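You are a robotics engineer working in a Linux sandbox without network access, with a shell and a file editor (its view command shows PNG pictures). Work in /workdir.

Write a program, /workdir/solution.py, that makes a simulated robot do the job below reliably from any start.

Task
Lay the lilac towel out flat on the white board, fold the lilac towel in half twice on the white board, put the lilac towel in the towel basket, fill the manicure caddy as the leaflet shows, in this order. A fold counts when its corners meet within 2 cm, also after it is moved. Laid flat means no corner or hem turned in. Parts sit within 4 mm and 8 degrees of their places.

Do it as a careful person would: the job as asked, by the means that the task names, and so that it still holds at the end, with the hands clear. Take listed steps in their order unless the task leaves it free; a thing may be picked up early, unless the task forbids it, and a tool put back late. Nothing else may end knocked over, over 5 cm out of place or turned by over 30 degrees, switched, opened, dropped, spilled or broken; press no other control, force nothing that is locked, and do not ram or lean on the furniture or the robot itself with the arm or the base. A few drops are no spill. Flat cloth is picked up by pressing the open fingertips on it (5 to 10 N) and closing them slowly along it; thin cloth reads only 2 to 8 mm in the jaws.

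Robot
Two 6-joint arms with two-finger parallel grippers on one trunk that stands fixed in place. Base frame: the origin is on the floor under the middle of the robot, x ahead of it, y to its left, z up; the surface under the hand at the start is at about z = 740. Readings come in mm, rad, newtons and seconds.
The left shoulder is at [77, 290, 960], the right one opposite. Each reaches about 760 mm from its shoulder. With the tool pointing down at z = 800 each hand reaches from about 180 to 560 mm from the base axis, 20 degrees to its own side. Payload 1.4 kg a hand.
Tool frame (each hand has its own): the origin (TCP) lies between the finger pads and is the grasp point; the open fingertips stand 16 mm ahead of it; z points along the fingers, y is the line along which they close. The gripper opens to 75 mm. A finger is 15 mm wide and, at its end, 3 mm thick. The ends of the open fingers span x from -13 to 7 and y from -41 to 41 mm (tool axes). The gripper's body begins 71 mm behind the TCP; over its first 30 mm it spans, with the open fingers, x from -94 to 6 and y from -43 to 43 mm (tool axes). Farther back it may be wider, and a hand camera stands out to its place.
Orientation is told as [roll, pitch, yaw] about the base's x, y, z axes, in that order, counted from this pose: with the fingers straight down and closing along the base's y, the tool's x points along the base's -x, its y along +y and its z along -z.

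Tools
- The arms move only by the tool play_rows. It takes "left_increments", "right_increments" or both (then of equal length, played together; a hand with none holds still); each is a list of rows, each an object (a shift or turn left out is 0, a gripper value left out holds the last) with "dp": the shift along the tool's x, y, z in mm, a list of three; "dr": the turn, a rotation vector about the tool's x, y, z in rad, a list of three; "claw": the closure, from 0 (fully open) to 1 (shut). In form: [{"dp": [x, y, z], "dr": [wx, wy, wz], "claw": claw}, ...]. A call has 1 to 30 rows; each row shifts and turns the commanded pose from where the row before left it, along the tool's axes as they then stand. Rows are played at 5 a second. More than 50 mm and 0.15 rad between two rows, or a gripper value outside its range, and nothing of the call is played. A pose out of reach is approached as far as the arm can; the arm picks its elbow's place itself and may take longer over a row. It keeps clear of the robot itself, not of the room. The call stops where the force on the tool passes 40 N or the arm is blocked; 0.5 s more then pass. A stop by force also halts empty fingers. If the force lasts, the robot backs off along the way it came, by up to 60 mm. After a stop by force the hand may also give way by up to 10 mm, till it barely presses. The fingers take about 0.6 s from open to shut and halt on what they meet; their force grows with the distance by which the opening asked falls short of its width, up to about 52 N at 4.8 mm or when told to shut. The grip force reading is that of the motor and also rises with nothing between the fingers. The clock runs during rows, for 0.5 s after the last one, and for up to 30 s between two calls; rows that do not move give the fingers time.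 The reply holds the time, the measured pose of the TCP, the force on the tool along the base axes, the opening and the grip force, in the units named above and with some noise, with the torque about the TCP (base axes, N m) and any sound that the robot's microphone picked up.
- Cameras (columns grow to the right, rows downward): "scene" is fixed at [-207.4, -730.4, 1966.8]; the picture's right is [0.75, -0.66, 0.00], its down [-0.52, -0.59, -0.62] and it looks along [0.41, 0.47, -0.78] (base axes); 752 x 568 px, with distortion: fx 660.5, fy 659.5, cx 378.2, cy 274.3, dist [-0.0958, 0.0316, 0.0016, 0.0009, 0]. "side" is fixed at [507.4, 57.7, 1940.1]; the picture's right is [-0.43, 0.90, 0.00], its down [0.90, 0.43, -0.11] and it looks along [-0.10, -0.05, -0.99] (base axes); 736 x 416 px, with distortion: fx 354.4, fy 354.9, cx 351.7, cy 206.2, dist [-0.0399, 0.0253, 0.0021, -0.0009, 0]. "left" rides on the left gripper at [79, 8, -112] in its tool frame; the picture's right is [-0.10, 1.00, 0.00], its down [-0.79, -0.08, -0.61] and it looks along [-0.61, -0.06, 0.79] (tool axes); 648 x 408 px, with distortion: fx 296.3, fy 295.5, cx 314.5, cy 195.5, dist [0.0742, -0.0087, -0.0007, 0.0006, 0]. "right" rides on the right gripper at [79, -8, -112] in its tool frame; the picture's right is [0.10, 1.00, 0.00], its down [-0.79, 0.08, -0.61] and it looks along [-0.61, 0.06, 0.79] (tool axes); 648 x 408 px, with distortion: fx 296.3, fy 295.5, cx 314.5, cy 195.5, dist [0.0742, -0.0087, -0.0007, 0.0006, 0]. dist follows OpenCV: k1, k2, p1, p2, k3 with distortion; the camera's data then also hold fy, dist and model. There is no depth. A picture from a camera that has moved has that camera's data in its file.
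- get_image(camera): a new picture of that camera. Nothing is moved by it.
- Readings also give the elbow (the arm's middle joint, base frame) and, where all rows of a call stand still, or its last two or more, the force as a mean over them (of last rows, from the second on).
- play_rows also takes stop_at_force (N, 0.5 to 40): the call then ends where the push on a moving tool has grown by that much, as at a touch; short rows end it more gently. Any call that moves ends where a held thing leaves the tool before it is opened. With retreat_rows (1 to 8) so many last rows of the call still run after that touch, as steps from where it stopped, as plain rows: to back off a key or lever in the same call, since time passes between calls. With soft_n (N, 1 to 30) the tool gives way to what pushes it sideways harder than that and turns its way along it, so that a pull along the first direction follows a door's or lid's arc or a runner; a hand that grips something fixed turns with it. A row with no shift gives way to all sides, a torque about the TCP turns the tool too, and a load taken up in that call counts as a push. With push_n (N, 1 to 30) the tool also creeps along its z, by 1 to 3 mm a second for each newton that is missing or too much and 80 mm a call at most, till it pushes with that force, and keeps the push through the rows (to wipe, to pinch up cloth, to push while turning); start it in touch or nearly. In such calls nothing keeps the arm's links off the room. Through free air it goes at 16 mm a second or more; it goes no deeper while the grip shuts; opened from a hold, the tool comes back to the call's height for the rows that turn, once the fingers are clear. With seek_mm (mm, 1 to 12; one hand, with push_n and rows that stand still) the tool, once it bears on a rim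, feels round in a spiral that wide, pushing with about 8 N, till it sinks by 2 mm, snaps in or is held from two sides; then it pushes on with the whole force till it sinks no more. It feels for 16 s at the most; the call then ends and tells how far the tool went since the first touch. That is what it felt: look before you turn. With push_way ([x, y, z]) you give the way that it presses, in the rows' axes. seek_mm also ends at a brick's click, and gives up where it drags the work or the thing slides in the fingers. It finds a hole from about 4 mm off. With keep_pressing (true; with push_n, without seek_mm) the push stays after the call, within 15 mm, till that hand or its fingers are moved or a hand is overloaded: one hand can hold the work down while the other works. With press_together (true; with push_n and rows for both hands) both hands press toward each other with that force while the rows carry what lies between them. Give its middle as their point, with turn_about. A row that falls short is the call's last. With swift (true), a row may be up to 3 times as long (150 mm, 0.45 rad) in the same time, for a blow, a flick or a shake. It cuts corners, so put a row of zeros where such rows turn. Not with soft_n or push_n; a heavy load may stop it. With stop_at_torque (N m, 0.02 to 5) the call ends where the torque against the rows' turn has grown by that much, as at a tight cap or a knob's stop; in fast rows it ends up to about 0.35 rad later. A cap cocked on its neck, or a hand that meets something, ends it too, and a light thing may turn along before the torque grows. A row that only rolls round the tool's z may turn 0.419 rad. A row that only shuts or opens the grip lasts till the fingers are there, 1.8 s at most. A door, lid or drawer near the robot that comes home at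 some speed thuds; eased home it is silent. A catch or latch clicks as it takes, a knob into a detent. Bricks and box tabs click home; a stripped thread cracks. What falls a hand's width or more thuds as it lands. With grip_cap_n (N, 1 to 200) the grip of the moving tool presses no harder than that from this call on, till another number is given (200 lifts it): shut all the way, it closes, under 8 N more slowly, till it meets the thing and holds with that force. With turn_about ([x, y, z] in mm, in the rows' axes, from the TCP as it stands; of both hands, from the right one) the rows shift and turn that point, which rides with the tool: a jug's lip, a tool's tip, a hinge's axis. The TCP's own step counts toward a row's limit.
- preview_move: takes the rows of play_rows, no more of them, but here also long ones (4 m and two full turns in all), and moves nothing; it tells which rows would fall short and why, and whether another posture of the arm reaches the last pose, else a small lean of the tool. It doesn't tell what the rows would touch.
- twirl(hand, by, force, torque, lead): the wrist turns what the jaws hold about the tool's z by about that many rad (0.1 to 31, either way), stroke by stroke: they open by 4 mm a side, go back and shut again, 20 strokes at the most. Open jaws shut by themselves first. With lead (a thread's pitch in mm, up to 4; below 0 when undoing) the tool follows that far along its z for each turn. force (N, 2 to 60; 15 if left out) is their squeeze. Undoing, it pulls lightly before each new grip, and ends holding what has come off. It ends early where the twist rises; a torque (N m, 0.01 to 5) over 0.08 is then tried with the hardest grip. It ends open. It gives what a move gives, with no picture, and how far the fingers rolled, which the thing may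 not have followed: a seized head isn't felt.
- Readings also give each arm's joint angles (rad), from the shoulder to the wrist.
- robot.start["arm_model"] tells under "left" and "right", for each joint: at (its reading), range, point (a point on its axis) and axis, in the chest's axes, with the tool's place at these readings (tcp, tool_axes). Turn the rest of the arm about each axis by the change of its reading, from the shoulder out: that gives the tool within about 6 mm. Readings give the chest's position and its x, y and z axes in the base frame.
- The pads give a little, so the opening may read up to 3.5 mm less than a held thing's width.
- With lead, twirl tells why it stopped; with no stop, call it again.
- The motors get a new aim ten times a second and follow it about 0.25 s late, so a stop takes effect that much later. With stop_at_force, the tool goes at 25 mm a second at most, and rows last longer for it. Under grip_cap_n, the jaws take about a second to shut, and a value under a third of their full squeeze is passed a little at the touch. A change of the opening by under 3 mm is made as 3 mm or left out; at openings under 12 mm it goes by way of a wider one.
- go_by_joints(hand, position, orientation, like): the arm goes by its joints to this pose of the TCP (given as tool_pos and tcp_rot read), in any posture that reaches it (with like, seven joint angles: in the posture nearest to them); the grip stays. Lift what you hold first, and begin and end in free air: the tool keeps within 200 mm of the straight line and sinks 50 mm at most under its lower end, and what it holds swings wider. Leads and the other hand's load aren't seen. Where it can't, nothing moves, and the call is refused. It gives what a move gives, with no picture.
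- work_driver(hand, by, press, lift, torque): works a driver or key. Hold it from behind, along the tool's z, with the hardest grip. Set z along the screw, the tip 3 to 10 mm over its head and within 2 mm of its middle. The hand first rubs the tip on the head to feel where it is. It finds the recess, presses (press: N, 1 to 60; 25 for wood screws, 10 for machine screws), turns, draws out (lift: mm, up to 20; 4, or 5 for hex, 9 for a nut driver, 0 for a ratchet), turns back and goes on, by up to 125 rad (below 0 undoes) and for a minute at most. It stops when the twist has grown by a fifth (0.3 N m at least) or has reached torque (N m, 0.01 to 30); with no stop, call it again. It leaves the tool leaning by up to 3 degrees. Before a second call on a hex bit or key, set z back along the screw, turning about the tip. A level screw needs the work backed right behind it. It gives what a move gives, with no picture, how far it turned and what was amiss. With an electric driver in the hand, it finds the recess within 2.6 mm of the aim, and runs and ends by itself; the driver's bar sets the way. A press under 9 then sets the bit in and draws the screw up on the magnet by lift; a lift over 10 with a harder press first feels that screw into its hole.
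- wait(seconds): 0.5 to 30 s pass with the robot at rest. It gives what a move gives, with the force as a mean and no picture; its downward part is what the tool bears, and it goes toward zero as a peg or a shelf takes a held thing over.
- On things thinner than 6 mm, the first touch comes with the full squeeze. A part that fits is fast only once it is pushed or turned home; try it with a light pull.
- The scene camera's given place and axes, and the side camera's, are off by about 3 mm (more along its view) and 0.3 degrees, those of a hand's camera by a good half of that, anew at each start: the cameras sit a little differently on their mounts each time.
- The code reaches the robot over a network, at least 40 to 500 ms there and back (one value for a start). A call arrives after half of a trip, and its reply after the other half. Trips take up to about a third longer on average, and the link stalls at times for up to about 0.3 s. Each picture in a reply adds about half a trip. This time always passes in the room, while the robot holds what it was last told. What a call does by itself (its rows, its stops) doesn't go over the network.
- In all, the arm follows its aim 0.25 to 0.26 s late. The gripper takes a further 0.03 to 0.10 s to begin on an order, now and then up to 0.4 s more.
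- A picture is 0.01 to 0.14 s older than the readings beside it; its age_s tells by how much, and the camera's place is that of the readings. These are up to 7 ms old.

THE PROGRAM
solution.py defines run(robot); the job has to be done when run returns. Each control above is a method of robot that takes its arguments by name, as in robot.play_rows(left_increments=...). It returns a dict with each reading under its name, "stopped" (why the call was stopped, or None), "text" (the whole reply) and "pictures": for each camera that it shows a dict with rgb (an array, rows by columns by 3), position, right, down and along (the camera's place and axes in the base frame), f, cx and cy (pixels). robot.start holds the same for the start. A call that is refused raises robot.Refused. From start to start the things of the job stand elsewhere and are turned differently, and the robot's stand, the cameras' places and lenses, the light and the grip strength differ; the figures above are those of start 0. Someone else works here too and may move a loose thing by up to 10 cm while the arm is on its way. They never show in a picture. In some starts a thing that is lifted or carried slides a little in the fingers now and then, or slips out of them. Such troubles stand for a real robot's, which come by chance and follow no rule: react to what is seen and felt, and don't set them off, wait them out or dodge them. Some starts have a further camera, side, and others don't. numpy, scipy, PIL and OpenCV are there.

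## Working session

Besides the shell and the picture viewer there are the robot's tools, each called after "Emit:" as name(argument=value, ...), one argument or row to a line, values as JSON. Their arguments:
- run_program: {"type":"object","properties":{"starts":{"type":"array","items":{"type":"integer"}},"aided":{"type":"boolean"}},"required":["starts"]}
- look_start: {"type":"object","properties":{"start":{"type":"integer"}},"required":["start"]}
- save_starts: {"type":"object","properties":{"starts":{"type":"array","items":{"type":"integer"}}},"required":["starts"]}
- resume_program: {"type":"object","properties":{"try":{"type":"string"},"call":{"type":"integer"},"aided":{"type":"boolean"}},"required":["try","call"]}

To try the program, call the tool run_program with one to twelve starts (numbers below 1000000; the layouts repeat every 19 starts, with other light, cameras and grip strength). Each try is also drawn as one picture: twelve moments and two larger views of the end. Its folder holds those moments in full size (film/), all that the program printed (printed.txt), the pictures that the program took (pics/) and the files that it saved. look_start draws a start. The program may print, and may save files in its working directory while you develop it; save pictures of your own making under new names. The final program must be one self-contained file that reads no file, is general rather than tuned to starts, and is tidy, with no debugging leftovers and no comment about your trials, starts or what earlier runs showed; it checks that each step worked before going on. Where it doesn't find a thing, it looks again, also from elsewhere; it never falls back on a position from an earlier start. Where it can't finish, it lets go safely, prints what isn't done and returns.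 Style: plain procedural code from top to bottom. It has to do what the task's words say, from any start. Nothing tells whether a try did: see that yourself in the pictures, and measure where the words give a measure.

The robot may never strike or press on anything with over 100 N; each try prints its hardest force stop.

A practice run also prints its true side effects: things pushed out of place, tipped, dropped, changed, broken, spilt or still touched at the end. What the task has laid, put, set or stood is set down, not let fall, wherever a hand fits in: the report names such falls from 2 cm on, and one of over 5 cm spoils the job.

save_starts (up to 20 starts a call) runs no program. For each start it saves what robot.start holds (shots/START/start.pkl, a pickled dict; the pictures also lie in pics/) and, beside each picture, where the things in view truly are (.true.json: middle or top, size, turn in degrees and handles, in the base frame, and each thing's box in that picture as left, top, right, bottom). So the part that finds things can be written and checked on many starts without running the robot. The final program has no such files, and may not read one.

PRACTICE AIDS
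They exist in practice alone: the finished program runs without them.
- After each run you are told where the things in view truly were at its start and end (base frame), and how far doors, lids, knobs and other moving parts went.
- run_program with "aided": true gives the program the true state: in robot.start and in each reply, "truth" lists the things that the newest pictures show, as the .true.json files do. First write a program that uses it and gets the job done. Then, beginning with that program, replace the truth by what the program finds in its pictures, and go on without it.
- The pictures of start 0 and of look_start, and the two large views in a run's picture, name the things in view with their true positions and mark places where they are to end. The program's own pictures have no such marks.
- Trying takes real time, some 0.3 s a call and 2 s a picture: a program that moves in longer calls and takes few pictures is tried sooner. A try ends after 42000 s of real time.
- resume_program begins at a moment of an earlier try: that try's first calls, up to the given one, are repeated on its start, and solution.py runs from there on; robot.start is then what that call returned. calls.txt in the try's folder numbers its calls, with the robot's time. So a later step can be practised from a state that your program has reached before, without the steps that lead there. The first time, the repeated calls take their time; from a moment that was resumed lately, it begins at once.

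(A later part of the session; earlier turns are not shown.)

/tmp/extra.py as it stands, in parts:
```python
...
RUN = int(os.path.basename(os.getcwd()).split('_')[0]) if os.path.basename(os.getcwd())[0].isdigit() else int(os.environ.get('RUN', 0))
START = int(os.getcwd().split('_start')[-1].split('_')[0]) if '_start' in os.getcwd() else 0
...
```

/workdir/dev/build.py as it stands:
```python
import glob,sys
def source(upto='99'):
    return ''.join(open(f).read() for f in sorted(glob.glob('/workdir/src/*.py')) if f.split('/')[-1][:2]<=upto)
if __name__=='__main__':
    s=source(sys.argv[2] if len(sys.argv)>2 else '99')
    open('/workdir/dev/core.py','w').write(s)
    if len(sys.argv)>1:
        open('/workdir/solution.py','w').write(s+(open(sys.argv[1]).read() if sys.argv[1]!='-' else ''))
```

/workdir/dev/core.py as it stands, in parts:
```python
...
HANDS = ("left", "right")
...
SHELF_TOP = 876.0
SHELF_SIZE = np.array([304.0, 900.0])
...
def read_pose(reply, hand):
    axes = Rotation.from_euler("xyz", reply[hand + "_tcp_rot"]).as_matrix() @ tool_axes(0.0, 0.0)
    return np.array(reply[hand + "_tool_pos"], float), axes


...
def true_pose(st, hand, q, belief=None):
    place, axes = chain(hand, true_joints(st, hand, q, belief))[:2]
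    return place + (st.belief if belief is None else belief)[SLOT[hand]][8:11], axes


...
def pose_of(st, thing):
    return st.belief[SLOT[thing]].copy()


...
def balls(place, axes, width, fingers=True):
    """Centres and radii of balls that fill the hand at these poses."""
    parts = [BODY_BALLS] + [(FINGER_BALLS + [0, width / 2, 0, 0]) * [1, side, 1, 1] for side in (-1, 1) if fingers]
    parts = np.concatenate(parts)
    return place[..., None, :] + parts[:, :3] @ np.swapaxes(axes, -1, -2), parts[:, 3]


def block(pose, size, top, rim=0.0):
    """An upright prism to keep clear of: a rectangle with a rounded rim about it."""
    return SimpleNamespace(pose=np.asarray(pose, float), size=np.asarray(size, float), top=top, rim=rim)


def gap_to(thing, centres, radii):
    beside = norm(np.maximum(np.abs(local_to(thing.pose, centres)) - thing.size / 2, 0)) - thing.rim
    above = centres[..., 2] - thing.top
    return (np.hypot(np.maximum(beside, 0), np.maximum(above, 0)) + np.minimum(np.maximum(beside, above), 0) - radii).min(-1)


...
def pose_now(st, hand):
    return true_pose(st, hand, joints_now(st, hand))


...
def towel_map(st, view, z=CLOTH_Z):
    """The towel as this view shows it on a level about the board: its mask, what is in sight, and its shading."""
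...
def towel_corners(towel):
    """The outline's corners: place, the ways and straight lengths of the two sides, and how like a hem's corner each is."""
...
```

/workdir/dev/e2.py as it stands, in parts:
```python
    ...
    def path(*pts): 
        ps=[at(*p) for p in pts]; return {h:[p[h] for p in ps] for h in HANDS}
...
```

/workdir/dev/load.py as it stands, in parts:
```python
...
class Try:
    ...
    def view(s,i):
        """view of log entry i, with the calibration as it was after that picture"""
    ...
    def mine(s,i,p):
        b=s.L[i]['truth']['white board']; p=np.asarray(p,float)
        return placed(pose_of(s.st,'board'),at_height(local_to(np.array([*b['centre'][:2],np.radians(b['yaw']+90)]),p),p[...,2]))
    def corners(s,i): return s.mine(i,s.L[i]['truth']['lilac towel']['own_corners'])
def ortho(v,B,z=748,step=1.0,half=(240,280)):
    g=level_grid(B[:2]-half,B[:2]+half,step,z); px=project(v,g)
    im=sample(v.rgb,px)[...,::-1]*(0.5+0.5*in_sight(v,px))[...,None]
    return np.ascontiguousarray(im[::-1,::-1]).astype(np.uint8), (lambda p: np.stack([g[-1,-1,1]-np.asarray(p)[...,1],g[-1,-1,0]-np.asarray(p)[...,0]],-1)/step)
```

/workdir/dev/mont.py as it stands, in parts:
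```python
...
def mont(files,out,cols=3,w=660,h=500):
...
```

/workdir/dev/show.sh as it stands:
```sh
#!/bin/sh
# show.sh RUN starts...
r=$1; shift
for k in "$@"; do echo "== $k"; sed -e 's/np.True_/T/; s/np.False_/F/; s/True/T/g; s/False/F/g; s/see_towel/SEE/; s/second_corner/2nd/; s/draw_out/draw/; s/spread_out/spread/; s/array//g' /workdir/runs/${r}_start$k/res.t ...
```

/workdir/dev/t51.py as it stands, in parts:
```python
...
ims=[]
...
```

```bash
cd /workdir; sh dev/show.sh 016 101 105 112 | grep -v "bottle\|socket\|survey\|fill_caddy"
```

```text
== 101
SEE #0-3 0 (open 0.31 area 0.34,[0.27@2:66])
pinch #3-10 5 (T,[r w2.6 c2[-6,-7,46] 0.27 d45])
2nd left #12-14 30 None
SEE #17-20 39 (open 0.4 area 0.42,[0.32@0:96,0.73@0:3])
pinch #20-28 45 (T,[l w2.9 c0[3,0,15] 0.73 d45])
2nd right #30-32 71 None
SEE #35-38 80 (open 0.48 area 0.48,[0.10@0:60])
pinch #38-46 86 (T,[l w6.7 c2[9,-3,15] 0.09 d45])
2nd right #49-51 120 None
SEE #54-57 130 (open 0.4 area 0.43,[0.87@0:0,0.10@1:4])
pinch #57-66 136 (T,[l w4.6 c0[7,-3,14] 0.87 d45])
2nd right #69-71 172 0.45@2:15
pinch #71-78 176 (T,[r w6.7 c2[1,-3,18] 0.45 d45])
spread #78-88 191 (span 401,[l w2.2 c0[10,-2,8],r w6.7 c2[0,1,17]])
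2nd right #90-92 227 0.27@3:3
pinch #92-99 230 (T,[r w5.8 c3[0,1,1] 0.27 d45])
spread #99-107 244 (span 244,[l w2.2 c0[9,0,8],r w2.6 c3[-3,0,-1]])
SEE #109-112 284 (open 1.0 area 1.01,[0.86@2:0,0.21@3:10,0.61@0:11,0.62@1:5])
shape_of #112-112 291 (None,{size: 4.2,off: 1.2},[[196,164,1],[-160,136,8],[-136,-141,3],[225,-102,-2]])
pinch #112-121 291 (T,[l w5.0 c0[-42,-1,3] 1.00 d39,r w3.8 c2[43,-25,18] 1.00 d39])
turn_round #121-122 306 (1.49,[[-59,163,39],[-114,-155,8],[146,-175,8],[151,168,3]])
SEE #124-127 316 (open 0.9 area 0.93,[0.57@1:1,0.85@2:1,0.37@3:9,0.18@0:4])
shape_of #127-127 322 (None,{area: 1.9,size: 1.9,bent: 1.8,off: 0.9},[[-90,186,3],[-114,-155,8],[159,-183,3],[151,168,3]])
pinch #127-136 322 (T,[l w4.6 c3[13,0,3] 0.40 d39,r w4.1 c2[22,-3,10] 0.85 d39])
spread #136-142 338 (span 342,[l w4.3 c3[9,-1,2],r w4.1 c2[17,-3,11]])
SEE #144-147 360 (open 1.0 area 1.03,[0.61@1:1,0.50@2:1,0.91@3:8,0.85@0:7])
shape_of #147-147 367 (0,{off: 0.9},[[-106,184,3],[-103,-180,8],[168,-181,3],[168,175,7]])
pinch #147-156 367 (T,[l w6.0 c0[19,-3,14] 1.00 d39,r w4.3 c1[20,1,7] 1.00 d39])
fold_forward #147-168 367 (T,pairs [2,2,14,14] spread 362 (3d 362),[[132,172,26],[151,-178,14],[149,-179,3],[140,184,5]])
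SEE #168-171 400 (open 0.51 area 0.54,[0.27@0:127])
shape_of #171-173 407 (None,{area: 10.4,size: 6.3,bent: 1.2},[[132,172,26],[151,-178,14],[149,-179,3],[140,184,5]])
pinch #173-180 411 (T,[r w4.6 c1[11,-3,0] 0.04 d45])
2nd left #182-184 435 None
cloth stopped Late()
== 105
SEE #0-3 0 (open 0.32 area 0.36,[0.12@2:68])
pinch #3-11 6 (T,[r w3.4 c2[-3,3,49] 0.12 d45])
2nd left #13-15 37 None
SEE #18-21 50 (open 0.39 area 0.43,[0.15@2:37,0.11@0:104])
pinch #21-24 57 (F,[l w52.1 c0[64,-67,72] 0.11 d45])
lay_back #24-24 65 
SEE #24-27 65 (open 0.39 area 0.43,[0.14@2:36])
pinch #27-35 73 (F,[l w0.0 c0[51,-66,29] 0.08 d45])
lay_back #35-37 93 
SEE #37-40 98 (open 0.38 area 0.43,[0.12@2:37])
pinch #40-49 105 (F,[l w0.0 c0[49,-63,28] 0.10 d45])
lay_back #49-51 127 
SEE #51-54 132 (open 0.38 area 0.43,[0.14@2:36,0.10@2:11])
pinch #54-62 139 (F,[l w0.0 c0[47,-68,29] 0.07 d45])
lay_back #62-64 161 
SEE #64-67 166 (open 0.38 area 0.41,[0.17@2:40])
pinch #67-75 173 (T,[l w3.9 c0[46,9,31] 0.07 d45])
2nd right #77-79 206 None
SEE #82-85 218 (open 0.4 area 0.41,[0.31@0:75,0.11@0:19])
pinch #85-94 224 (T,[l w5.3 c2[36,-1,4] 0.45 d45])
2nd right #98-100 270 0.33@3:19
pinch #100-108 274 (T,[r w4.2 c3[20,1,11] 0.33 d39])
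spread #108-118 293 (span 364,[l w2.8 c2[24,19,-6],r w3.9 c3[16,1,11]])
SEE #120-123 336 (open 0.92 area 0.94,[0.67@0:3,0.39@3:7,0.26@2:3,0.78@1:5])
shape_of #123-123 344 (None,{area: 1.6,size: 6.9,blunt: 1.3,bent: 3.8,turned: 1.6,off: 1.2},[[-96,-120,3],[16,225,2],[226,178,-2],[170,-178,15]])
pinch #123-132 344 (T,[l w5.3 c1[20,-2,12] 0.78 d39,r w5.3 c0[19,2,3] 0.67 d39])
spread #132-138 365 (span 342,[l w5.0 c1[17,-2,9],r w5.3 c0[14,0,2]])
SEE #140-146 396 (open 1.0 area 1.03,[0.87@3:3,0.97@0:4,0.74@1:5,0.59@2:2])
shape_of #146-146 417 (0,{},[[156,-181,6],[157,184,8],[-119,183,3],[-117,-185,3]])
pinch #146-155 417 (T,[l w3.9 c2[17,-3,13] 1.00 d39,r w5.0 c3[24,0,13] 1.00 d39])
fold_forward #146-167 417 (T,pairs [4,4,13,13] spread 365 (3d 366),[[132,-182,3],[127,184,5],[132,171,13],[134,-179,19]])
cloth stopped Late()
== 112
SEE #0-3 0 (open 0.31 area 0.37,[])
pinch #3-11 5 (T,[r w2.7 c2[2,3,44] 0.10 d45])
2nd left #13-15 31 None
SEE #18-21 41 (open 0.42 area 0.42,[0.11@2:34,0.80@0:3])
pinch #21-29 48 (T,[l w3.0 c0[2,2,18] 0.80 d45])
2nd right #31-33 75 None
SEE #36-39 85 (open 0.48 area 0.50,[])
pinch #39-47 90 (T,[l w4.1 c2[9,-2,18] 0.45 d45])
2nd right #51-53 127 0.45@0:47
pinch #53-60 130 (T,[r w5.9 c0[40,-17,30] 0.45 d45])
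spread #60-71 144 (span 419,[l w3.2 c2[12,0,16],r w5.9 c0[33,-18,11]])
2nd right #73-75 183 0.55@3:20
pinch #75-83 187 (T,[r w4.3 c3[18,2,12] 0.55 d39])
spread #83-92 203 (span 341,[l w2.7 c2[13,0,17],r w4.1 c3[15,0,9]])
SEE #94-97 244 (open 0.88 area 0.89,[0.96@0:0,0.22@1:1])
pinch #97-106 252 (T,[l w3.8 c1[3,-1,18] 0.22 d45,r w5.4 c0[19,2,12] 0.96 d39])
spread #106-112 270 (span 333,[l w3.8 c1[1,0,17],r w5.4 c0[15,1,9]])
SEE #114-117 298 (open 1.0 area 1.02,[0.68@3:1,0.84@0:8,0.43@1:20,0.23@2:4])
shape_of #117-117 306 (0,{},[[154,-167,12],[144,183,17],[-122,194,3],[-122,-172,3]])
fold_forward #117-117 306 (F,pairs [267,267,276,276] spread 455 (3d 455),[[154,-167,12],[144,183,17],[-122,194,3],[-122,-172,3]])
pinch #117-126 306 (T,[l w5.4 c1[2,1,4] 0.55 d39,r w5.7 c0[9,0,-12] 0.84 d39])
spread #126-132 322 (span 344,[l w5.4 c1[0,0,4],r w5.4 c0[3,0,-14]])
SEE #134-137 345 (open 0.99 area 1.01,[0.73@3:1,0.37@0:7,0.11@1:25,0.33@2:4])
shape_of #137-137 352 (0,{},[[147,-184,6],[148,172,9],[-119,185,3],[-126,-184,3]])
pinch #137-146 352 (T,[l w4.6 c2[-9,1,18] 1.00 d39,r w5.9 c3[19,2,13] 1.00 d39])
fold_forward #137-158 352 (T,pairs [6,6,14,14] spread 366 (3d 366),[[137,-192,5],[148,169,6],[139,158,16],[134,-197,20]])
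SEE #158-161 388 (open 0.53 area 0.51,[0.76@3:131,0.50@0:6,0.46@1:9,0.19@2:127])
shape_of #161-161 396 (1,{},[[137,-192,5],[148,169,6],[139,158,16],[134,-197,20]])
pinch #161-170 396 (T,[l w6.5 c1[-37,23,10] 1.00 d55])
fold_across #161-183 396 (T,pairs [3,3,5,11] spread 18 (3d 20),[[136,-174,4],[136,-171,21],[130,-188,18],[136,-179,12]])
cloth stopped Late()
```

```bash
cd /workdir; f() { sed -e 's/np.True_/T/; s/np.False_/F/; s/True/T/g; s/False/F/g' | tr -d "'" | sed 's/, /,/g; s/^ *//' | cut -c1-170; }; grep -A60 "plum" runs/016_start104/res.txt | head -24 | f; echo; grep "base coat\|survey" runs/016_start112/res.txt | head -8 | f; echo; grep "remover\|survey" runs/016_start95/res.txt | head -12 | f
```

```text
take_bottle plum lacquer #282-290 t=709+19 (T,hold,62,lean 0.00 tilt 0.2,14.8,30.5)
look_with_bottle plum lacquer #291-292 t=731+0 (T,mid,[-1.3,0.6,81.3],true,([-2.5,1.4,82.0],0))
look_with_bottle plum lacquer #293-294 t=735+0 (T,mid,[-1.4,0.8,-5.1],true,([-5.5,4.4,6.0],11))
> release_bottle plum lacquer ([-3.9,5.4,-13.2],([-6.5,8.4,0.0],1))
seat_bottle plum lacquer #290-299 t=728+20 (T,([22.5,-21.6,-23.0],90))
fill_socket plum lacquer #282-299 t=709+38 
take_bottle top coat #299-305 t=748+16 (T,hold,62,lean 0.20 tilt 0.2,15.2,30.9)
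look_with_bottle top coat #306-307 t=767+0 (T,mid,[-28.0,8.6,82.5],true,([-28.9,8.9,83.0],1))
look_with_bottle top coat #308-309 t=770+0 (T,mid,[-4.8,1.4,9.7],true,([-5.9,1.9,10.0],11))
> release_bottle top coat ([-1.1,-0.0,-19.8],([-0.9,0.9,-18.0],1))
seat_bottle top coat #305-314 t=763+21 (T,([-0.9,-0.1,-18.0],0))
fill_socket top coat #299-314 t=748+37 
in_socket plum lacquer #316-316 t=788+0 (1,([22.5,-21.6,-23.0],90))
in_socket plum lacquer #318-318 t=794+0 (2,([22.5,-21.6,-23.0],90))
in_socket plum lacquer #320-320 t=801+0 (3,([22.5,-21.6,-23.0],90))
in_socket plum lacquer #322-322 t=807+0 (4,([22.5,-21.6,-23.0],90))
survey_kit #322-336 t=807+42 ([-1.3,1.2],[3,0,2,2,2,None,1])
bottles stopped Late()

survey_kit #184-192 t=446+18 ([1.3,1.7],[1,1,1,2,1,1,0])
!! call 246 take_bottle base coat None ["left hand out of reach,approached as far as the arm can: row 1 (row 1: the arm would meet the robots body; short by 3.0 mm and 0.
!! call 247 take_bottle base coat None ["left hand out of reach,approached as far as the arm can: row 1 (row 1: the arm would meet the robots body; short by 6.0 mm and 0.
!! call 248 take_bottle base coat None ["left hand out of reach,approached as far as the arm can: row 1 (row 1: the arm would meet the robots body; short by 7.0 mm and 0.
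> release_bottle base coat ([-309.0,-16.7,-24.6],([-304.8,-13.9,-26.0],0))
take_bottle base coat #242-251 t=570+16 (F,hold,62,lean 0.15 tilt 0.2,29.2,0.0)
survey_kit #251-260 t=586+17 ([2.4,1.4],[2,2,2,1,1,1,1])
!! call 264 take_bottle base coat None ["left hand out of reach,approached as far as the arm can: row 2 (row 2: the arm would meet the robots body; short by 9.0 mm and 0.

survey_kit #176-184 t=441+19 ([-4.3,1.8],[2,3,2,2,4,3,4])
!! call 190 take_bottle remover stopped in row 6 (left hand): the held thing left the tool; the commanded pose is now the measured one []
> release_bottle remover ([-180.0,-131.5,38.9],([-179.8,-128.7,-22.0],0))
take_bottle remover #184-192 t=459+16 (F,hold,50,lean 0.35 tilt 0.2,54.0,0.2)
survey_kit #192-201 t=475+19 ([-3.5,4.4],[1,3,1,2,3,2,4])
!! call 207 take_bottle remover stopped in row 6 (left hand): the held thing left the tool; the commanded pose is now the measured one []
> release_bottle remover ([-182.6,-130.5,40.5],([-182.8,-128.7,-22.0],0))
take_bottle remover #201-209 t=494+16 (F,hold,50,lean 0.35 tilt 0.2,54.0,0.1)
survey_kit #209-218 t=510+16 ([-4.0,4.6],[2,3,2,2,4,2,3])
take_bottle remover #218-224 t=526+14 (T,hold,50,lean 0.35 tilt 0.2,37.8,28.7)
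look_with_bottle remover #225-226 t=543+0 (T,mid,[-41.4,-5.4,79.0],true,([-44.8,-5.7,82.0],1))
look_with_bottle remover #227-228 t=546+0 (T,mid,[-6.3,-0.6,5.1],true,([-11.8,-0.7,8.0],11))
```

```bash
cd /workdir; cat dev/load.py dev/t40.py dev/mont.py | head -90; ls runs/016_start104 runs/016_start104/film | head -30; ls runs/016_start104/pics | tail -5
```

```text
# rebuild views from a try's log
import sys,pickle,glob,json,os; sys.path.insert(0,'/workdir/dev')
from core import *
from mont import mont
np.set_printoptions(precision=1,suppress=True,linewidth=200)
class Try:
    def __init__(s,d):
        s.d=d; s.L=pickle.load(open(d+'/log.pkl','rb')); k=int(d.rstrip('/').split('_start')[-1]); s.k=k
        pics={c:s.picture('%s/pics/000_%s.png'%(d,c)) for c in ('left','right','scene','side') if os.path.exists('%s/pics/000_%s.png'%(d,c))}
        if os.path.exists(d+'/start.pkl'): start=pickle.load(open(d+'/start.pkl','rb'))
        else: start=pickle.load(open(f'/workdir/shots/{k}/start.pkl','rb'))
        s.start=start; s.st=start_state(SimpleNamespace(start=start))
        files=sorted(glob.glob(d+'/pics/*.png'),key=lambda f:int(os.path.basename(f).split('_')[0])); files=[f for f in files if not os.path.basename(f).startswith('000')]
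        s.shots=[i for i,l in enumerate(s.L) if l['call']=='get_image']
        s.file=dict(zip(s.shots,files))
    def picture(s,f):
        p=json.load(open(f[:-4]+'.json')); p['rgb']=cv2.imread(f)[:,:,::-1].copy(); return p
    def view(s,i):
        """view of log entry i, with the calibration as it was after that picture"""
        l=s.L[i]; st=s.st; nxt=s.L[min(i+1,len(s.L)-1)]
        st.reply=[e['r'] for e in s.L[:i] if 't' in e['r']][-1] if any('t' in e['r'] for e in s.L[:i]) else s.start
        st.belief=nxt['belief'].copy(); st.seen_at=dict(nxt['seen_at']); st.doubt=l['doubt'].astype(float); st.aim=dict(l['aim'])
        c=l['kw']['camera']; p=dict(l['r']['pictures'][c]); p['rgb']=cv2.imread(s.file[i])[:,:,::-1].copy()
        v=make_view(st,c,p)
        if i==len(s.L)-1 and c in HANDS: v=register(st,v,'board',board_edges,(28,12,5,3),40) or v
        return v
    def mine(s,i,p):
        b=s.L[i]['truth']['white board']; p=np.asarray(p,float)
        return placed(pose_of(s.st,'board'),at_height(local_to(np.array([*b['centre'][:2],np.radians(b['yaw']+90)]),p),p[...,2]))
    def corners(s,i): return s.mine(i,s.L[i]['truth']['lilac towel']['own_corners'])
def ortho(v,B,z=748,step=1.0,half=(240,280)):
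    g=level_grid(B[:2]-half,B[:2]+half,step,z); px=project(v,g)
    im=sample(v.rgb,px)[...,::-1]*(0.5+0.5*in_sight(v,px))[...,None]
    return np.ascontiguousarray(im[::-1,::-1]).astype(np.uint8), (lambda p: np.stack([g[-1,-1,1]-np.asarray(p)[...,1],g[-1,-1,0]-np.asarray(p)[...,0]],-1)/step)
from load import *
# corners in the tool frame during a stretch of calls: t40.py RUN START hand a b
run,k,h,a,b=sys.argv[1],int(sys.argv[2]),sys.argv[3],int(sys.argv[4]),int(sys.argv[5])
T=Try(f'/workdir/runs/{run}_start{k}'); st=T.st
for i in range(a-1,b):
    l=T.L[i]
    if 't' not in l['r']: continue
    st.belief=l['belief']; st.seen_at=l['seen_at']; st.reply=l['r']; c=T.corners(i); tip=tip_now(st,h); R=pose_now(st,h)[1]
    print(k,i+1,l['tag'][:9],'tip',np.int32(tip),'z',np.round(R[:,2],2).tolist(),'w%.0f'%l['r'][h+'_grip_width'],[np.int32(np.round(p-tip)).tolist() for p in c])
import cv2, numpy as np, sys
def mont(files,out,cols=3,w=660,h=500):
    ims=[]
    for f in files:
        im=cv2.imread(f) if isinstance(f,str) else f
        s=min(w/im.shape[1],h/im.shape[0])
        im=cv2.resize(im,None,fx=s,fy=s,interpolation=cv2.INTER_AREA if s<1 else cv2.INTER_CUBIC)
        c=np.zeros((h,w,3),np.uint8); c[:im.shape[0],:im.shape[1]]=im
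        if isinstance(f,str): cv2.putText(c,f[-30:],(4,14),0,0.45,(0,255,255),1)
        ims.append(c)
    while len(ims)%cols: ims.append(np.zeros((h,w,3),np.uint8))
    cv2.imwrite(out,np.vstack([np.hstack(ims[i:i+cols]) for i in range(0,len(ims),cols)]))
if __name__=='__main__':
    mont(sys.argv[5:],sys.argv[1],int(sys.argv[2]),int(sys.argv[3]),int(sys.argv[4]))
runs/016_start104:
calls.txt
film
film.png
log.pkl
pics
printed.txt
res.txt
solution.py
start.pkl

runs/016_start104/film:
00_0s.png
01_39s.png
02_66s.png
03_111s.png
04_145s.png
05_213s.png
06_270s.png
07_375s.png
08_466s.png
09_645s.png
10_758s.png
11_852s.png
382_left.png
384_left.json
384_left.png
387_left.json
387_left.png
```

```bash
cd /workdir; cat > dev/t53.py <<'EOF'
from load import *
# bottle vs hand during calls: t53.py RUN START name a b ; pictures to v/m1.png
run,k,name,a,b=sys.argv[1],int(sys.argv[2]),sys.argv[3],int(sys.argv[4]),int(sys.argv[5])
T=Try(f'/workdir/runs/{run}_start{k}'); st=T.st; ims=[]
for i in range(a-1,b):
    l=T.L[i]; t=l['truth'][name]
    if l['call']=='get_image': ims.append(T.file[i]); continue
    if 't' not in l['r']: continue
    st.belief=l['belief']; st.seen_at=l['seen_at']; st.reply=l['r']; p,R=pose_now(st,'left'); c=T.mine(i,t['centre'])
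    print(i+1,l['tag'][:9],'tcp',np.int32(p),'aim',np.int32(true_pose(st,'left',l['aim']['left'])[0]-p),'w%.1f g%.0f'%(l['r']['left_grip_width'],l['r']['left_grip_force']),'F',np.int32(l['r']['left_force']),'bottle-tcp',np.round(c-p,1),'tilt',t['tilt'],l['r']['stopped'] or '', l['r'].get('sound',''))
if ims: mont(ims,'/workdir/v/m1.png',2,648,408)
EOF
python3 dev/t53.py 016 95 "remover bottle" 185 192; python3 dev/t53.py 016 104 "plum lacquer bottle" 285 299
```

```text
185 take_bott tcp [406 236 898] aim [ 0  0 -5] w62.1 g0 F [0 0 1] bottle-tcp [  13.2   -7.8 -109.2] tilt 0  
186 take_bott tcp [405 234 841] aim [ 0  1 -6] w62.1 g0 F [0 0 0] bottle-tcp [ 13.9  -6.2 -52.9] tilt 0  
188 take_bott tcp [415 227 794] aim [-1  0 -6] w62.1 g0 F [0 0 0] bottle-tcp [ 4.3  0.9 -5.6] tilt 0  
189 take_bott tcp [415 227 792] aim [-1  0 -4] w37.8 g29 F [0 0 1] bottle-tcp [ 4.6  1.2 -3.3] tilt 0  
190 take_bott tcp [412 227 852] aim [ 5  0 54] w19.2 g0 F [ 0  0 -1] bottle-tcp [  3.7   2.7 -63.9] tilt 0 stopped in row 6 (left hand): the held thing left the tool; the commanded pose is now the measured one 
191 release_b tcp [412 228 852] aim [0 0 0] w54.0 g0 F [0 0 0] bottle-tcp [  3.7   2.6 -63.6] tilt 0  
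192 release_b tcp [409 229 895] aim [ 2 -1  8] w54.0 g0 F [ 0  0 -2] bottle-tcp [   6.     1.2 -106.3] tilt 0  
286 take_bott tcp [235 323 807] aim [-1 -3 -3] w37.6 g0 F [1 0 0] bottle-tcp [  3.9  -2.3 -27.2] tilt 0  
287 take_bott tcp [237 323 808] aim [ 4 -3  0] w37.6 g0 F [0 1 0] bottle-tcp [  2.4  -2.5 -28.2] tilt 0  
288 take_bott tcp [236 323 808] aim [ 1 -3  0] w37.6 g0 F [-1  0  1] bottle-tcp [  3.5  -2.1 -28.1] tilt 0  
289 take_bott tcp [236 323 808] aim [ 0 -2  0] w15.2 g31 F [0 0 0] bottle-tcp [  5.3   2.1 -27.2] tilt 0  
290 take_bott tcp [238 324 911] aim [ 0 -3  4] w14.8 g30 F [0 0 0] bottle-tcp [  5.6   1.2 -26.9] tilt 0  
291 seat_bott tcp [445 420 909] aim [1 0 0] w14.8 g30 F [-3  0 -1] bottle-tcp [  5.8  -1.9 -25.5] tilt 0  
293 seat_bott tcp [442 427 833] aim [ 0 -2 -3] w14.8 g30 F [0 0 0] bottle-tcp [  6.4  -6.3 -25.8] tilt 11  
295 seat_bott tcp [440 428 838] aim [ 3  0 10] w14.8 g31 F [0 0 0] bottle-tcp [  7.3  -5.8 -26.2] tilt 11  
296 seat_bott tcp [440 430 829] aim [ 0 -1 -3] w14.8 g30 F [-2  0  0] bottle-tcp [  5.9  -1.7 -26. ] tilt 4  
297 seat_bott tcp [443 425 827] aim [  5  -3 -16] w14.8 g30 F [-4 -1  7] bottle-tcp [  4.5  -0.  -25.1] tilt 1  
298 release_b tcp [449 427 822] aim [ -1  -5 -11] w28.8 g0 F [-2  0  3] bottle-tcp [  0.7  -3.8 -20.4] tilt 6  
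299 release_b tcp [448 427 910] aim [2 0 9] w28.8 g0 F [0 0 0] bottle-tcp [  28.2  -32.6 -131.2] tilt 90  
```

View /workdir/v/m1.png

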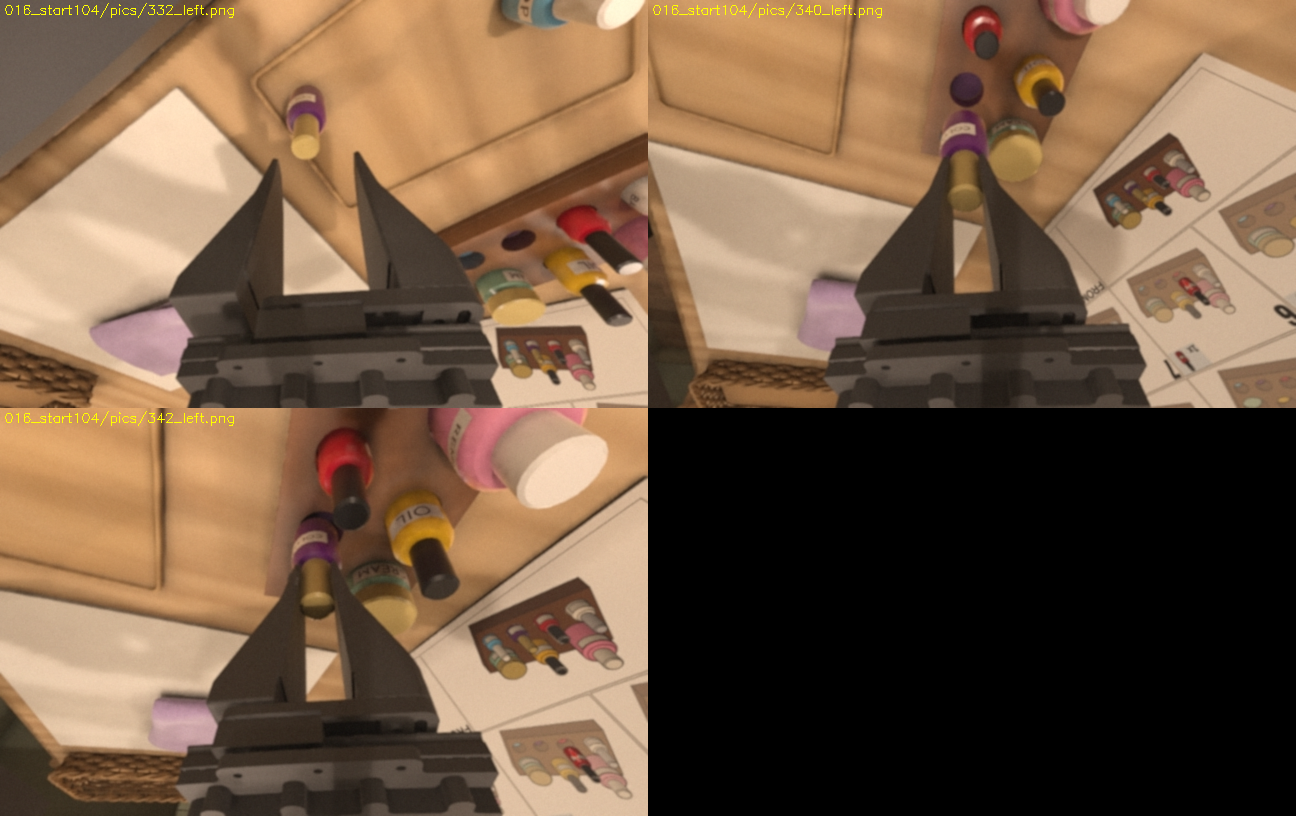

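```bash
cd /workdir; python3 dev/build.py; cat > dev/t54.py <<'EOF'
from load import *
import glob
# my model's gap to the shelf where the robot refused / accepted
for d in sorted(glob.glob('/workdir/runs/01[2-6]_start*')):
    if not os.path.exists(d+'/log.pkl'): continue
    L=pickle.load(open(d+'/log.pkl','rb')); ok=[]; bad=[]
    for l in L:
        r=l['r']
        if 't' not in r: continue
        for h in HANDS:
            p,R=read_pose(r,h); c,rad=balls(p,R,r[h+'_grip_width']); g=[gap_to(block([0,0,0],SHELF_SIZE,SHELF_TOP),c[i:i+1],rad[i:i+1]) for i in range(len(c))]
            item=(round(float(min(g))),int(np.argmin(g)),l['n'],h[0],np.int32(c[np.argmin(g)]).tolist())
            if "robot's body" in r['text'] and (h+' hand out') in r['text']: bad.append(item)
            elif l['call']=='play_rows' and h+'_increments' in l['kw']: ok.append(item)
    if bad or min(ok)[0]<22: print(d[-12:],'ok',min(ok),'bad',sorted(bad)[-2:])
EOF
python3 dev/t54.py; grep -m2 "robot.s body" runs/016_start112/res.txt | cut -c1-420
```

```text
/012_start19 ok (13, 0, 103, 'l', [187, 285, 901]) bad []
/012_start20 ok (14, 0, 65, 'l', [196, 249, 885]) bad []
/012_start21 ok (13, 0, 99, 'l', [195, 252, 887]) bad []
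/012_start23 ok (13, 0, 68, 'l', [185, 336, 903]) bad []
/012_start26 ok (17, 0, 207, 'l', [194, 248, 898]) bad []
/012_start32 ok (13, 0, 107, 'l', [188, 361, 900]) bad []
/013_start39 ok (7, 0, 58, 'l', [190, 120, 880]) bad []
/013_start42 ok (6, 0, 73, 'r', [189, 78, 870]) bad [(15, 7, 60, 'l', [190, 119, 864]), (15, 7, 61, 'l', [190, 120, 864])]
/013_start44 ok (9, 0, 69, 'r', [191, -36, 880]) bad []
/013_start47 ok (17, 7, 59, 'l', [192, 82, 874]) bad [(19, 7, 105, 'l', [173, -145, 912]), (19, 7, 106, 'l', [173, -145, 912])]
/013_start55 ok (-1, 0, 103, 'r', [180, 54, 886]) bad []
/015_start82 ok (17, 0, 162, 'l', [200, 61, 879]) bad []
/015_start85 ok (13, 0, 153, 'l', [195, -87, 868]) bad []
016_start100 ok (13, 0, 280, 'l', [191, 267, 895]) bad []
016_start101 ok (6, 0, 294, 'l', [181, 288, 899]) bad []
016_start104 ok (14, 0, 303, 'l', [188, 391, 902]) bad []
016_start105 ok (10, 0, 264, 'l', [182, 310, 903]) bad []
016_start112 ok (12, 12, 244, 'l', [183, 401, 878]) bad [(12, 12, 355, 'l', [183, 402, 875]), (12, 12, 356, 'l', [183, 402, 875])]
/016_start95 ok (13, 0, 298, 'l', [189, 286, 899]) bad []
/016_start96 ok (13, 0, 220, 'l', [195, 247, 883]) bad []
/016_start97 ok (18, 0, 284, 'l', [199, 245, 886]) bad []
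/016_start99 ok (9, 0, 221, 'l', [176, 291, 908]) bad []
   !! call 246 take_bottle base coat None ["left hand out of reach, approached as far as the arm can: row 1 (row 1: the arm would meet the robot's body; short by 3.0 mm and 0.0 rad)"]
   !! call 247 take_bottle base coat None ["left hand out of reach, approached as far as the arm can: row 1 (row 1: the arm would meet the robot's body; short by 6.0 mm and 0.0 rad)"]
```

```bash
cd /workdir; cat > dev/t55.py <<'EOF'
import re,glob,numpy as np,sys
for run in sys.argv[1:]:
  E=[]
  for f in sorted(glob.glob(f'/workdir/runs/{run}_start*/res.txt')):
    for l in open(f):
        m=re.search(r"look_with_bottle (.*) #(\d+)-.*\((\w+), 'mid', (\[.*?\]), 'true', \((\[.*?\]), (\d+)",l)
        if m:
            a,b=np.array(eval(m[4])),np.array(eval(m[5])); low=b[2]<40
            e=a-b; E.append((low,*e))
            if abs(e[2]+ (1.0 if low else 1))>4 or (not low and np.hypot(*e[:2])>4): print(f[14:-8],m[1],m[2],m[3],'low' if low else 'high',np.round(e,1))
  E=np.array(E)
  for low in (0,1): print(run,low,(E[:,0]==low).sum(),np.round(np.median(E[E[:,0]==low,1:],0),1),np.round(E[E[:,0]==low,1:].std(0),1))
EOF
python3 dev/t55.py 016; grep -h "> release" runs/016_start*/res.txt | sed 's/.*> release_bottle //' | python3 -c "
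import sys,re,numpy as np
E=[]
for l in sys.stdin:
    a,b=[np.array(eval(x)) for x in re.findall(r'\[.*?\]',l)]
    if abs(b[0])<20: E.append((a[2],b[2]))
E=np.array(E); print(np.sort(E[:,0]).round(0), np.sort(E[:,1])[-5:])"
```

```text
016_start104 plum lacquer 293 True low [  4.1  -3.6 -11.1]
016_start98 red lacquer 258 True high [ 2.6 -4.1 -2.1]
016 0 80 [ 0.1 -0.6 -0. ] [1.2 1.2 1.3]
016 1 80 [ 0.2  0.  -0.1] [1.6 1.  1.8]
[-23. -23. -22. -22. -22. -22. -22. -21. -21. -21. -21. -20. -20. -20.
 -20. -20. -20. -20. -20. -20. -20. -20. -20. -20. -20. -20. -20. -20.
 -20. -20. -20. -20. -20. -20. -19. -19. -19. -19. -19. -19. -19. -19.
 -19. -19. -19. -19. -19. -19. -19. -19. -19. -19. -19. -19. -19. -19.
 -19. -19. -19. -19. -18. -18. -18. -18. -18. -18. -18. -18. -18. -18.
 -18. -18. -18. -18. -18. -18. -17. -17. -16. -13.] [-17. -17. -17. -16.   0.]
```

```bash
cd /workdir; python3 dev/t40.py 016 110 right 120 130 | sed 's/, /,/g'; python3 dev/t40.py 016 103 right 124 133| sed 's/, /,/g';  python3 dev/t40.py 016 99 right 102 110| sed 's/, /,/g'; python3 dev/t40.py 016 99 right 117 126| sed 's/, /,/g'
```

```text
110 120 pinch tip [ 444 -122  795] z [0.16,0.19,-0.97] w54 [[67,-8,-30],[69,-21,-48],[72,-16,-43],[63,-22,-36]]
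110 121 pinch tip [ 446 -121  758] z [0.16,0.19,-0.97] w54 [[64,-9,8],[67,-22,-10],[70,-17,-5],[60,-23,3]]
110 122 pinch tip [ 446 -123  752] z [0.17,0.19,-0.97] w54 [[63,-7,15],[67,-20,-4],[70,-15,1],[60,-20,10]]
110 123 pinch tip [ 446 -103  754] z [0.17,0.38,-0.91] w8 [[58,-16,35],[53,-36,9],[52,-30,18],[44,-29,25]]
110 124 pinch tip [ 445 -103  783] z [0.15,0.2,-0.97] w7 [[69,-16,6],[67,-40,-36],[58,-26,0],[52,-22,13]]
110 125 tend_towe tip [448  -1 977] z [0.25,0.26,-0.93] w7 [[96,-59,-109],[-38,-77,-158],[57,-30,2],[51,-26,14]]
110 126 tend_towe tip [452  41 982] z [0.35,0.36,-0.86] w7 [[99,-63,-101],[-76,-45,-164],[52,-36,3],[42,-34,11]]
110 127 tend_towe tip [ 453 -101  771] z [0.15,0.21,-0.96] w7 [[102,62,-21],[-74,49,-22],[33,-22,-24],[32,-18,-10]]
110 128 tend_towe tip [ 452 -105  769] z [0.15,0.2,-0.97] w46 [[103,67,-18],[-73,55,-19],[38,-13,-20],[40,-11,-14]]
110 129 tend_towe tip [ 449 -130  846] z [0.14,0.2,-0.97] w46 [[106,92,-95],[-71,80,-96],[40,8,-98],[42,10,-93]]
110 130 tend_towe tip [ 411    4 1141] z [0.66,0.08,-0.75] w0 [[145,-43,-391],[-32,-55,-392],[78,-127,-394],[80,-125,-389]]
103 124 pinch tip [468 -85 758] z [0.14,0.3,-0.94] w44 [[41,4,11],[44,-9,-10],[48,-7,-1],[44,-6,7]]
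103 125 pinch tip [465 -87 750] z [0.13,0.29,-0.95] w44 [[43,7,17],[47,-6,-3],[51,-4,6],[47,-3,13]]
103 126 pinch tip [463 -77 750] z [0.12,0.55,-0.83] w8 [[40,-7,19],[45,-16,-3],[50,-13,4],[44,-11,15]]
103 127 pinch tip [463 -77 779] z [0.13,0.31,-0.94] w7 [[43,5,9],[43,-18,-12],[50,-11,-3],[46,-1,8]]
103 128 tend_towe tip [460  31 984] z [0.27,0.41,-0.87] w7 [[112,-15,-158],[36,-29,-6],[50,-4,5],[45,4,10]]
103 129 tend_towe tip [446 123 992] z [0.37,0.54,-0.76] w7 [[102,-31,-159],[35,-29,-8],[49,-7,5],[44,0,10]]
103 130 tend_towe tip [447 -30 769] z [0.15,0.3,-0.94] w6 [[74,110,-21],[36,-26,-10],[49,-11,-4],[45,2,6]]
103 131 tend_towe tip [447 -31 769] z [0.14,0.3,-0.94] w45 [[74,110,-21],[42,-29,-21],[48,-15,-11],[42,-7,4]]
103 132 tend_towe tip [447 -57 846] z [0.14,0.29,-0.95] w45 [[74,136,-98],[42,-3,-98],[48,11,-88],[43,17,-79]]
103 133 tend_towe tip [ 419   27 1126] z [0.7,0.19,-0.69] w0 [[102,52,-379],[70,-87,-379],[76,-73,-369],[71,-67,-360]]
99 102 pinch tip [472 -72 753] z [0.14,0.21,-0.97] w54 [[42,0,12],[46,-4,-6],[46,-9,-1],[46,-13,6]]
99 103 pinch tip [470 -74 746] z [0.13,0.2,-0.97] w54 [[41,3,20],[47,-2,2],[46,-6,7],[46,-10,14]]
99 104 pinch tip [466 -57 752] z [0.1,0.38,-0.92] w9 [[45,-3,20],[45,-13,3],[45,-12,12],[43,-12,19]]
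99 105 pinch tip [464 -56 780] z [0.13,0.21,-0.97] w8 [[45,0,18],[44,-12,1],[43,-9,9],[43,-7,18]]
99 106 tend_towe tip [457  41 975] z [0.33,0.36,-0.87] w8 [[38,-2,26],[37,-18,4],[38,-10,14],[37,-10,23]]
99 107 tend_towe tip [440 116 984] z [0.38,0.45,-0.81] w8 [[37,-7,27],[32,-25,-1],[37,-13,14],[37,-13,23]]
99 108 tend_towe tip [444 -25 773] z [0.15,0.22,-0.96] w8 [[44,0,21],[40,-17,-7],[41,-11,11],[42,-6,20]]
99 109 tend_towe tip [444 -25 772] z [0.15,0.22,-0.96] w8 [[43,0,20],[39,-18,-8],[41,-12,10],[42,-6,19]]
99 110 tend_towe tip [443 -26 770] z [0.14,0.22,-0.96] w45 [[43,-18,9],[48,-22,-22],[42,-26,-3],[42,-25,7]]
99 117 pinch tip [441 -41 753] z [0.18,0.28,-0.94] w45 [[46,-6,12],[50,-7,-6],[45,-14,-2],[45,-16,6]]
99 118 pinch tip [439 -43 747] z [0.17,0.27,-0.95] w45 [[46,-5,19],[52,-6,0],[47,-13,4],[46,-15,14]]
99 119 pinch tip [439 -34 751] z [0.2,0.53,-0.82] w8 [[44,-18,24],[51,-17,-3],[46,-19,2],[44,-19,18]]
99 120 pinch tip [438 -34 778] z [0.18,0.3,-0.94] w8 [[43,-12,22],[45,-26,-13],[45,-19,5],[45,-14,17]]
99 121 tend_towe tip [450  71 982] z [0.33,0.42,-0.85] w8 [[40,-12,25],[41,-34,-3],[44,-18,9],[41,-15,20]]
99 122 tend_towe tip [425 133 992] z [0.33,0.52,-0.79] w8 [[41,-7,27],[44,-29,-1],[46,-13,10],[42,-10,22]]
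99 123 tend_towe tip [427 -18 775] z [0.14,0.32,-0.94] w7 [[45,-1,21],[89,44,-28],[46,-12,4],[46,-5,17]]
99 124 tend_towe tip [427 -19 770] z [0.14,0.31,-0.94] w7 [[45,-1,21],[89,46,-23],[46,-13,4],[46,-6,16]]
99 125 tend_towe tip [426 -22 766] z [0.14,0.31,-0.94] w45 [[50,-13,-4],[90,47,-19],[48,-20,-19],[49,-18,-11]]
99 126 tend_towe tip [426 -49 843] z [0.13,0.31,-0.94] w45 [[51,13,-84],[91,74,-96],[49,6,-96],[50,8,-90]]
```

```bash
cd /workdir; cat dev/t51.py dev/t50.py; cat > dev/t56.py <<'EOF'
from load import *
# second_corner views: t56.py RUN k:n ...   (n = last call of second_corner)
run=sys.argv[1]; ims=[]
for a in sys.argv[2:]:
    k,n=map(int,a.split(':')); T=Try(f'/workdir/runs/{run}_start{k}'); st=T.st
    i=max(j for j in T.shots if j<n); v=T.view(i); B=pose_of(st,'board'); im,px=ortho(v,B,step=1.3,half=(260,320))
    tw=towel_map(st,v)
    for c in towel_corners(tw):
        p=np.int32(px(c.place)); cv2.circle(im,tuple(map(int,p)),4,(0,200,0),1); cv2.putText(im,'%.2f'%c.like,(int(p[0])+5,int(p[1])+12),0,0.4,(0,90,0),1)
    for j,c in enumerate(T.corners(i)):
        p=np.int32(px(c)); cv2.drawMarker(im,tuple(map(int,p)),(0,0,255),0,8,1); cv2.putText(im,'%d z%d'%(j,c[2]-745),(int(p[0])+5,int(p[1])-4),0,0.4,(0,0,255),1)
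    cv2.putText(im,a,(4,14),0,0.5,(0,255,255),1); ims.append(im)
mont(ims,'/workdir/v/m1.png',3,492,400)
EOF
python3 dev/t56.py 016 101:32 112:33 97:33 100:32 101:51 96:55 95:32 96:34 96:75
```

```text
from load import *
# ortho views at given calls: t51.py RUN k:n ...
ims=[]
for k,n in [a.split(':') for a in sys.argv[2:]]:
    T=Try(f'/workdir/runs/{sys.argv[1]}_start{k}'); st=T.st
    for j in map(int,n.split(',')):
        v=T.view(j-1); im,f=ortho(v,pose_of(st,'board'),748,1.7,(250,255))
        for p in T.corners(j-1): cv2.circle(im,tuple(np.int32(f(p))),2,(0,160,0),-1)
        cv2.putText(im,'%s #%d'%(k,j),(3,16),0,0.5,(0,0,200),1); ims.append(im)
mont(ims,'/workdir/v/m1.png',5,300,294)
from load import *
import core
for k,n in [a.split(':') for a in sys.argv[2:]]:
    T=Try(f'/workdir/runs/{sys.argv[1]}_start{k}'); st=T.st; v=T.view(int(n)-1); st.grips={}; tw=towel_map(st,v); B=pose_of(st,'board')
    print(k,n,'board',B,'area',tw.area/100300)
    cs=rated_corners(st,tw)
    for c in cs: print('  ',np.round(c.place),np.round(local_to(B,c.place)),'like %.2f'%c.like)
    pp=core.plan_pinch
    def spy(st,hand,edge,inward,*a,**kw):
        r=pp(st,hand,edge,inward,*a,**kw); print('      plan',hand,np.round(edge),np.round(inward,1),None if r is None else round(r.cost,2)); return r
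    core.plan_pinch=spy
    print(' turn',best_turn(st,tw) is not None); print(' pair',best_pair(st,tw,cs) is not None)
    core.plan_pinch=pp
```

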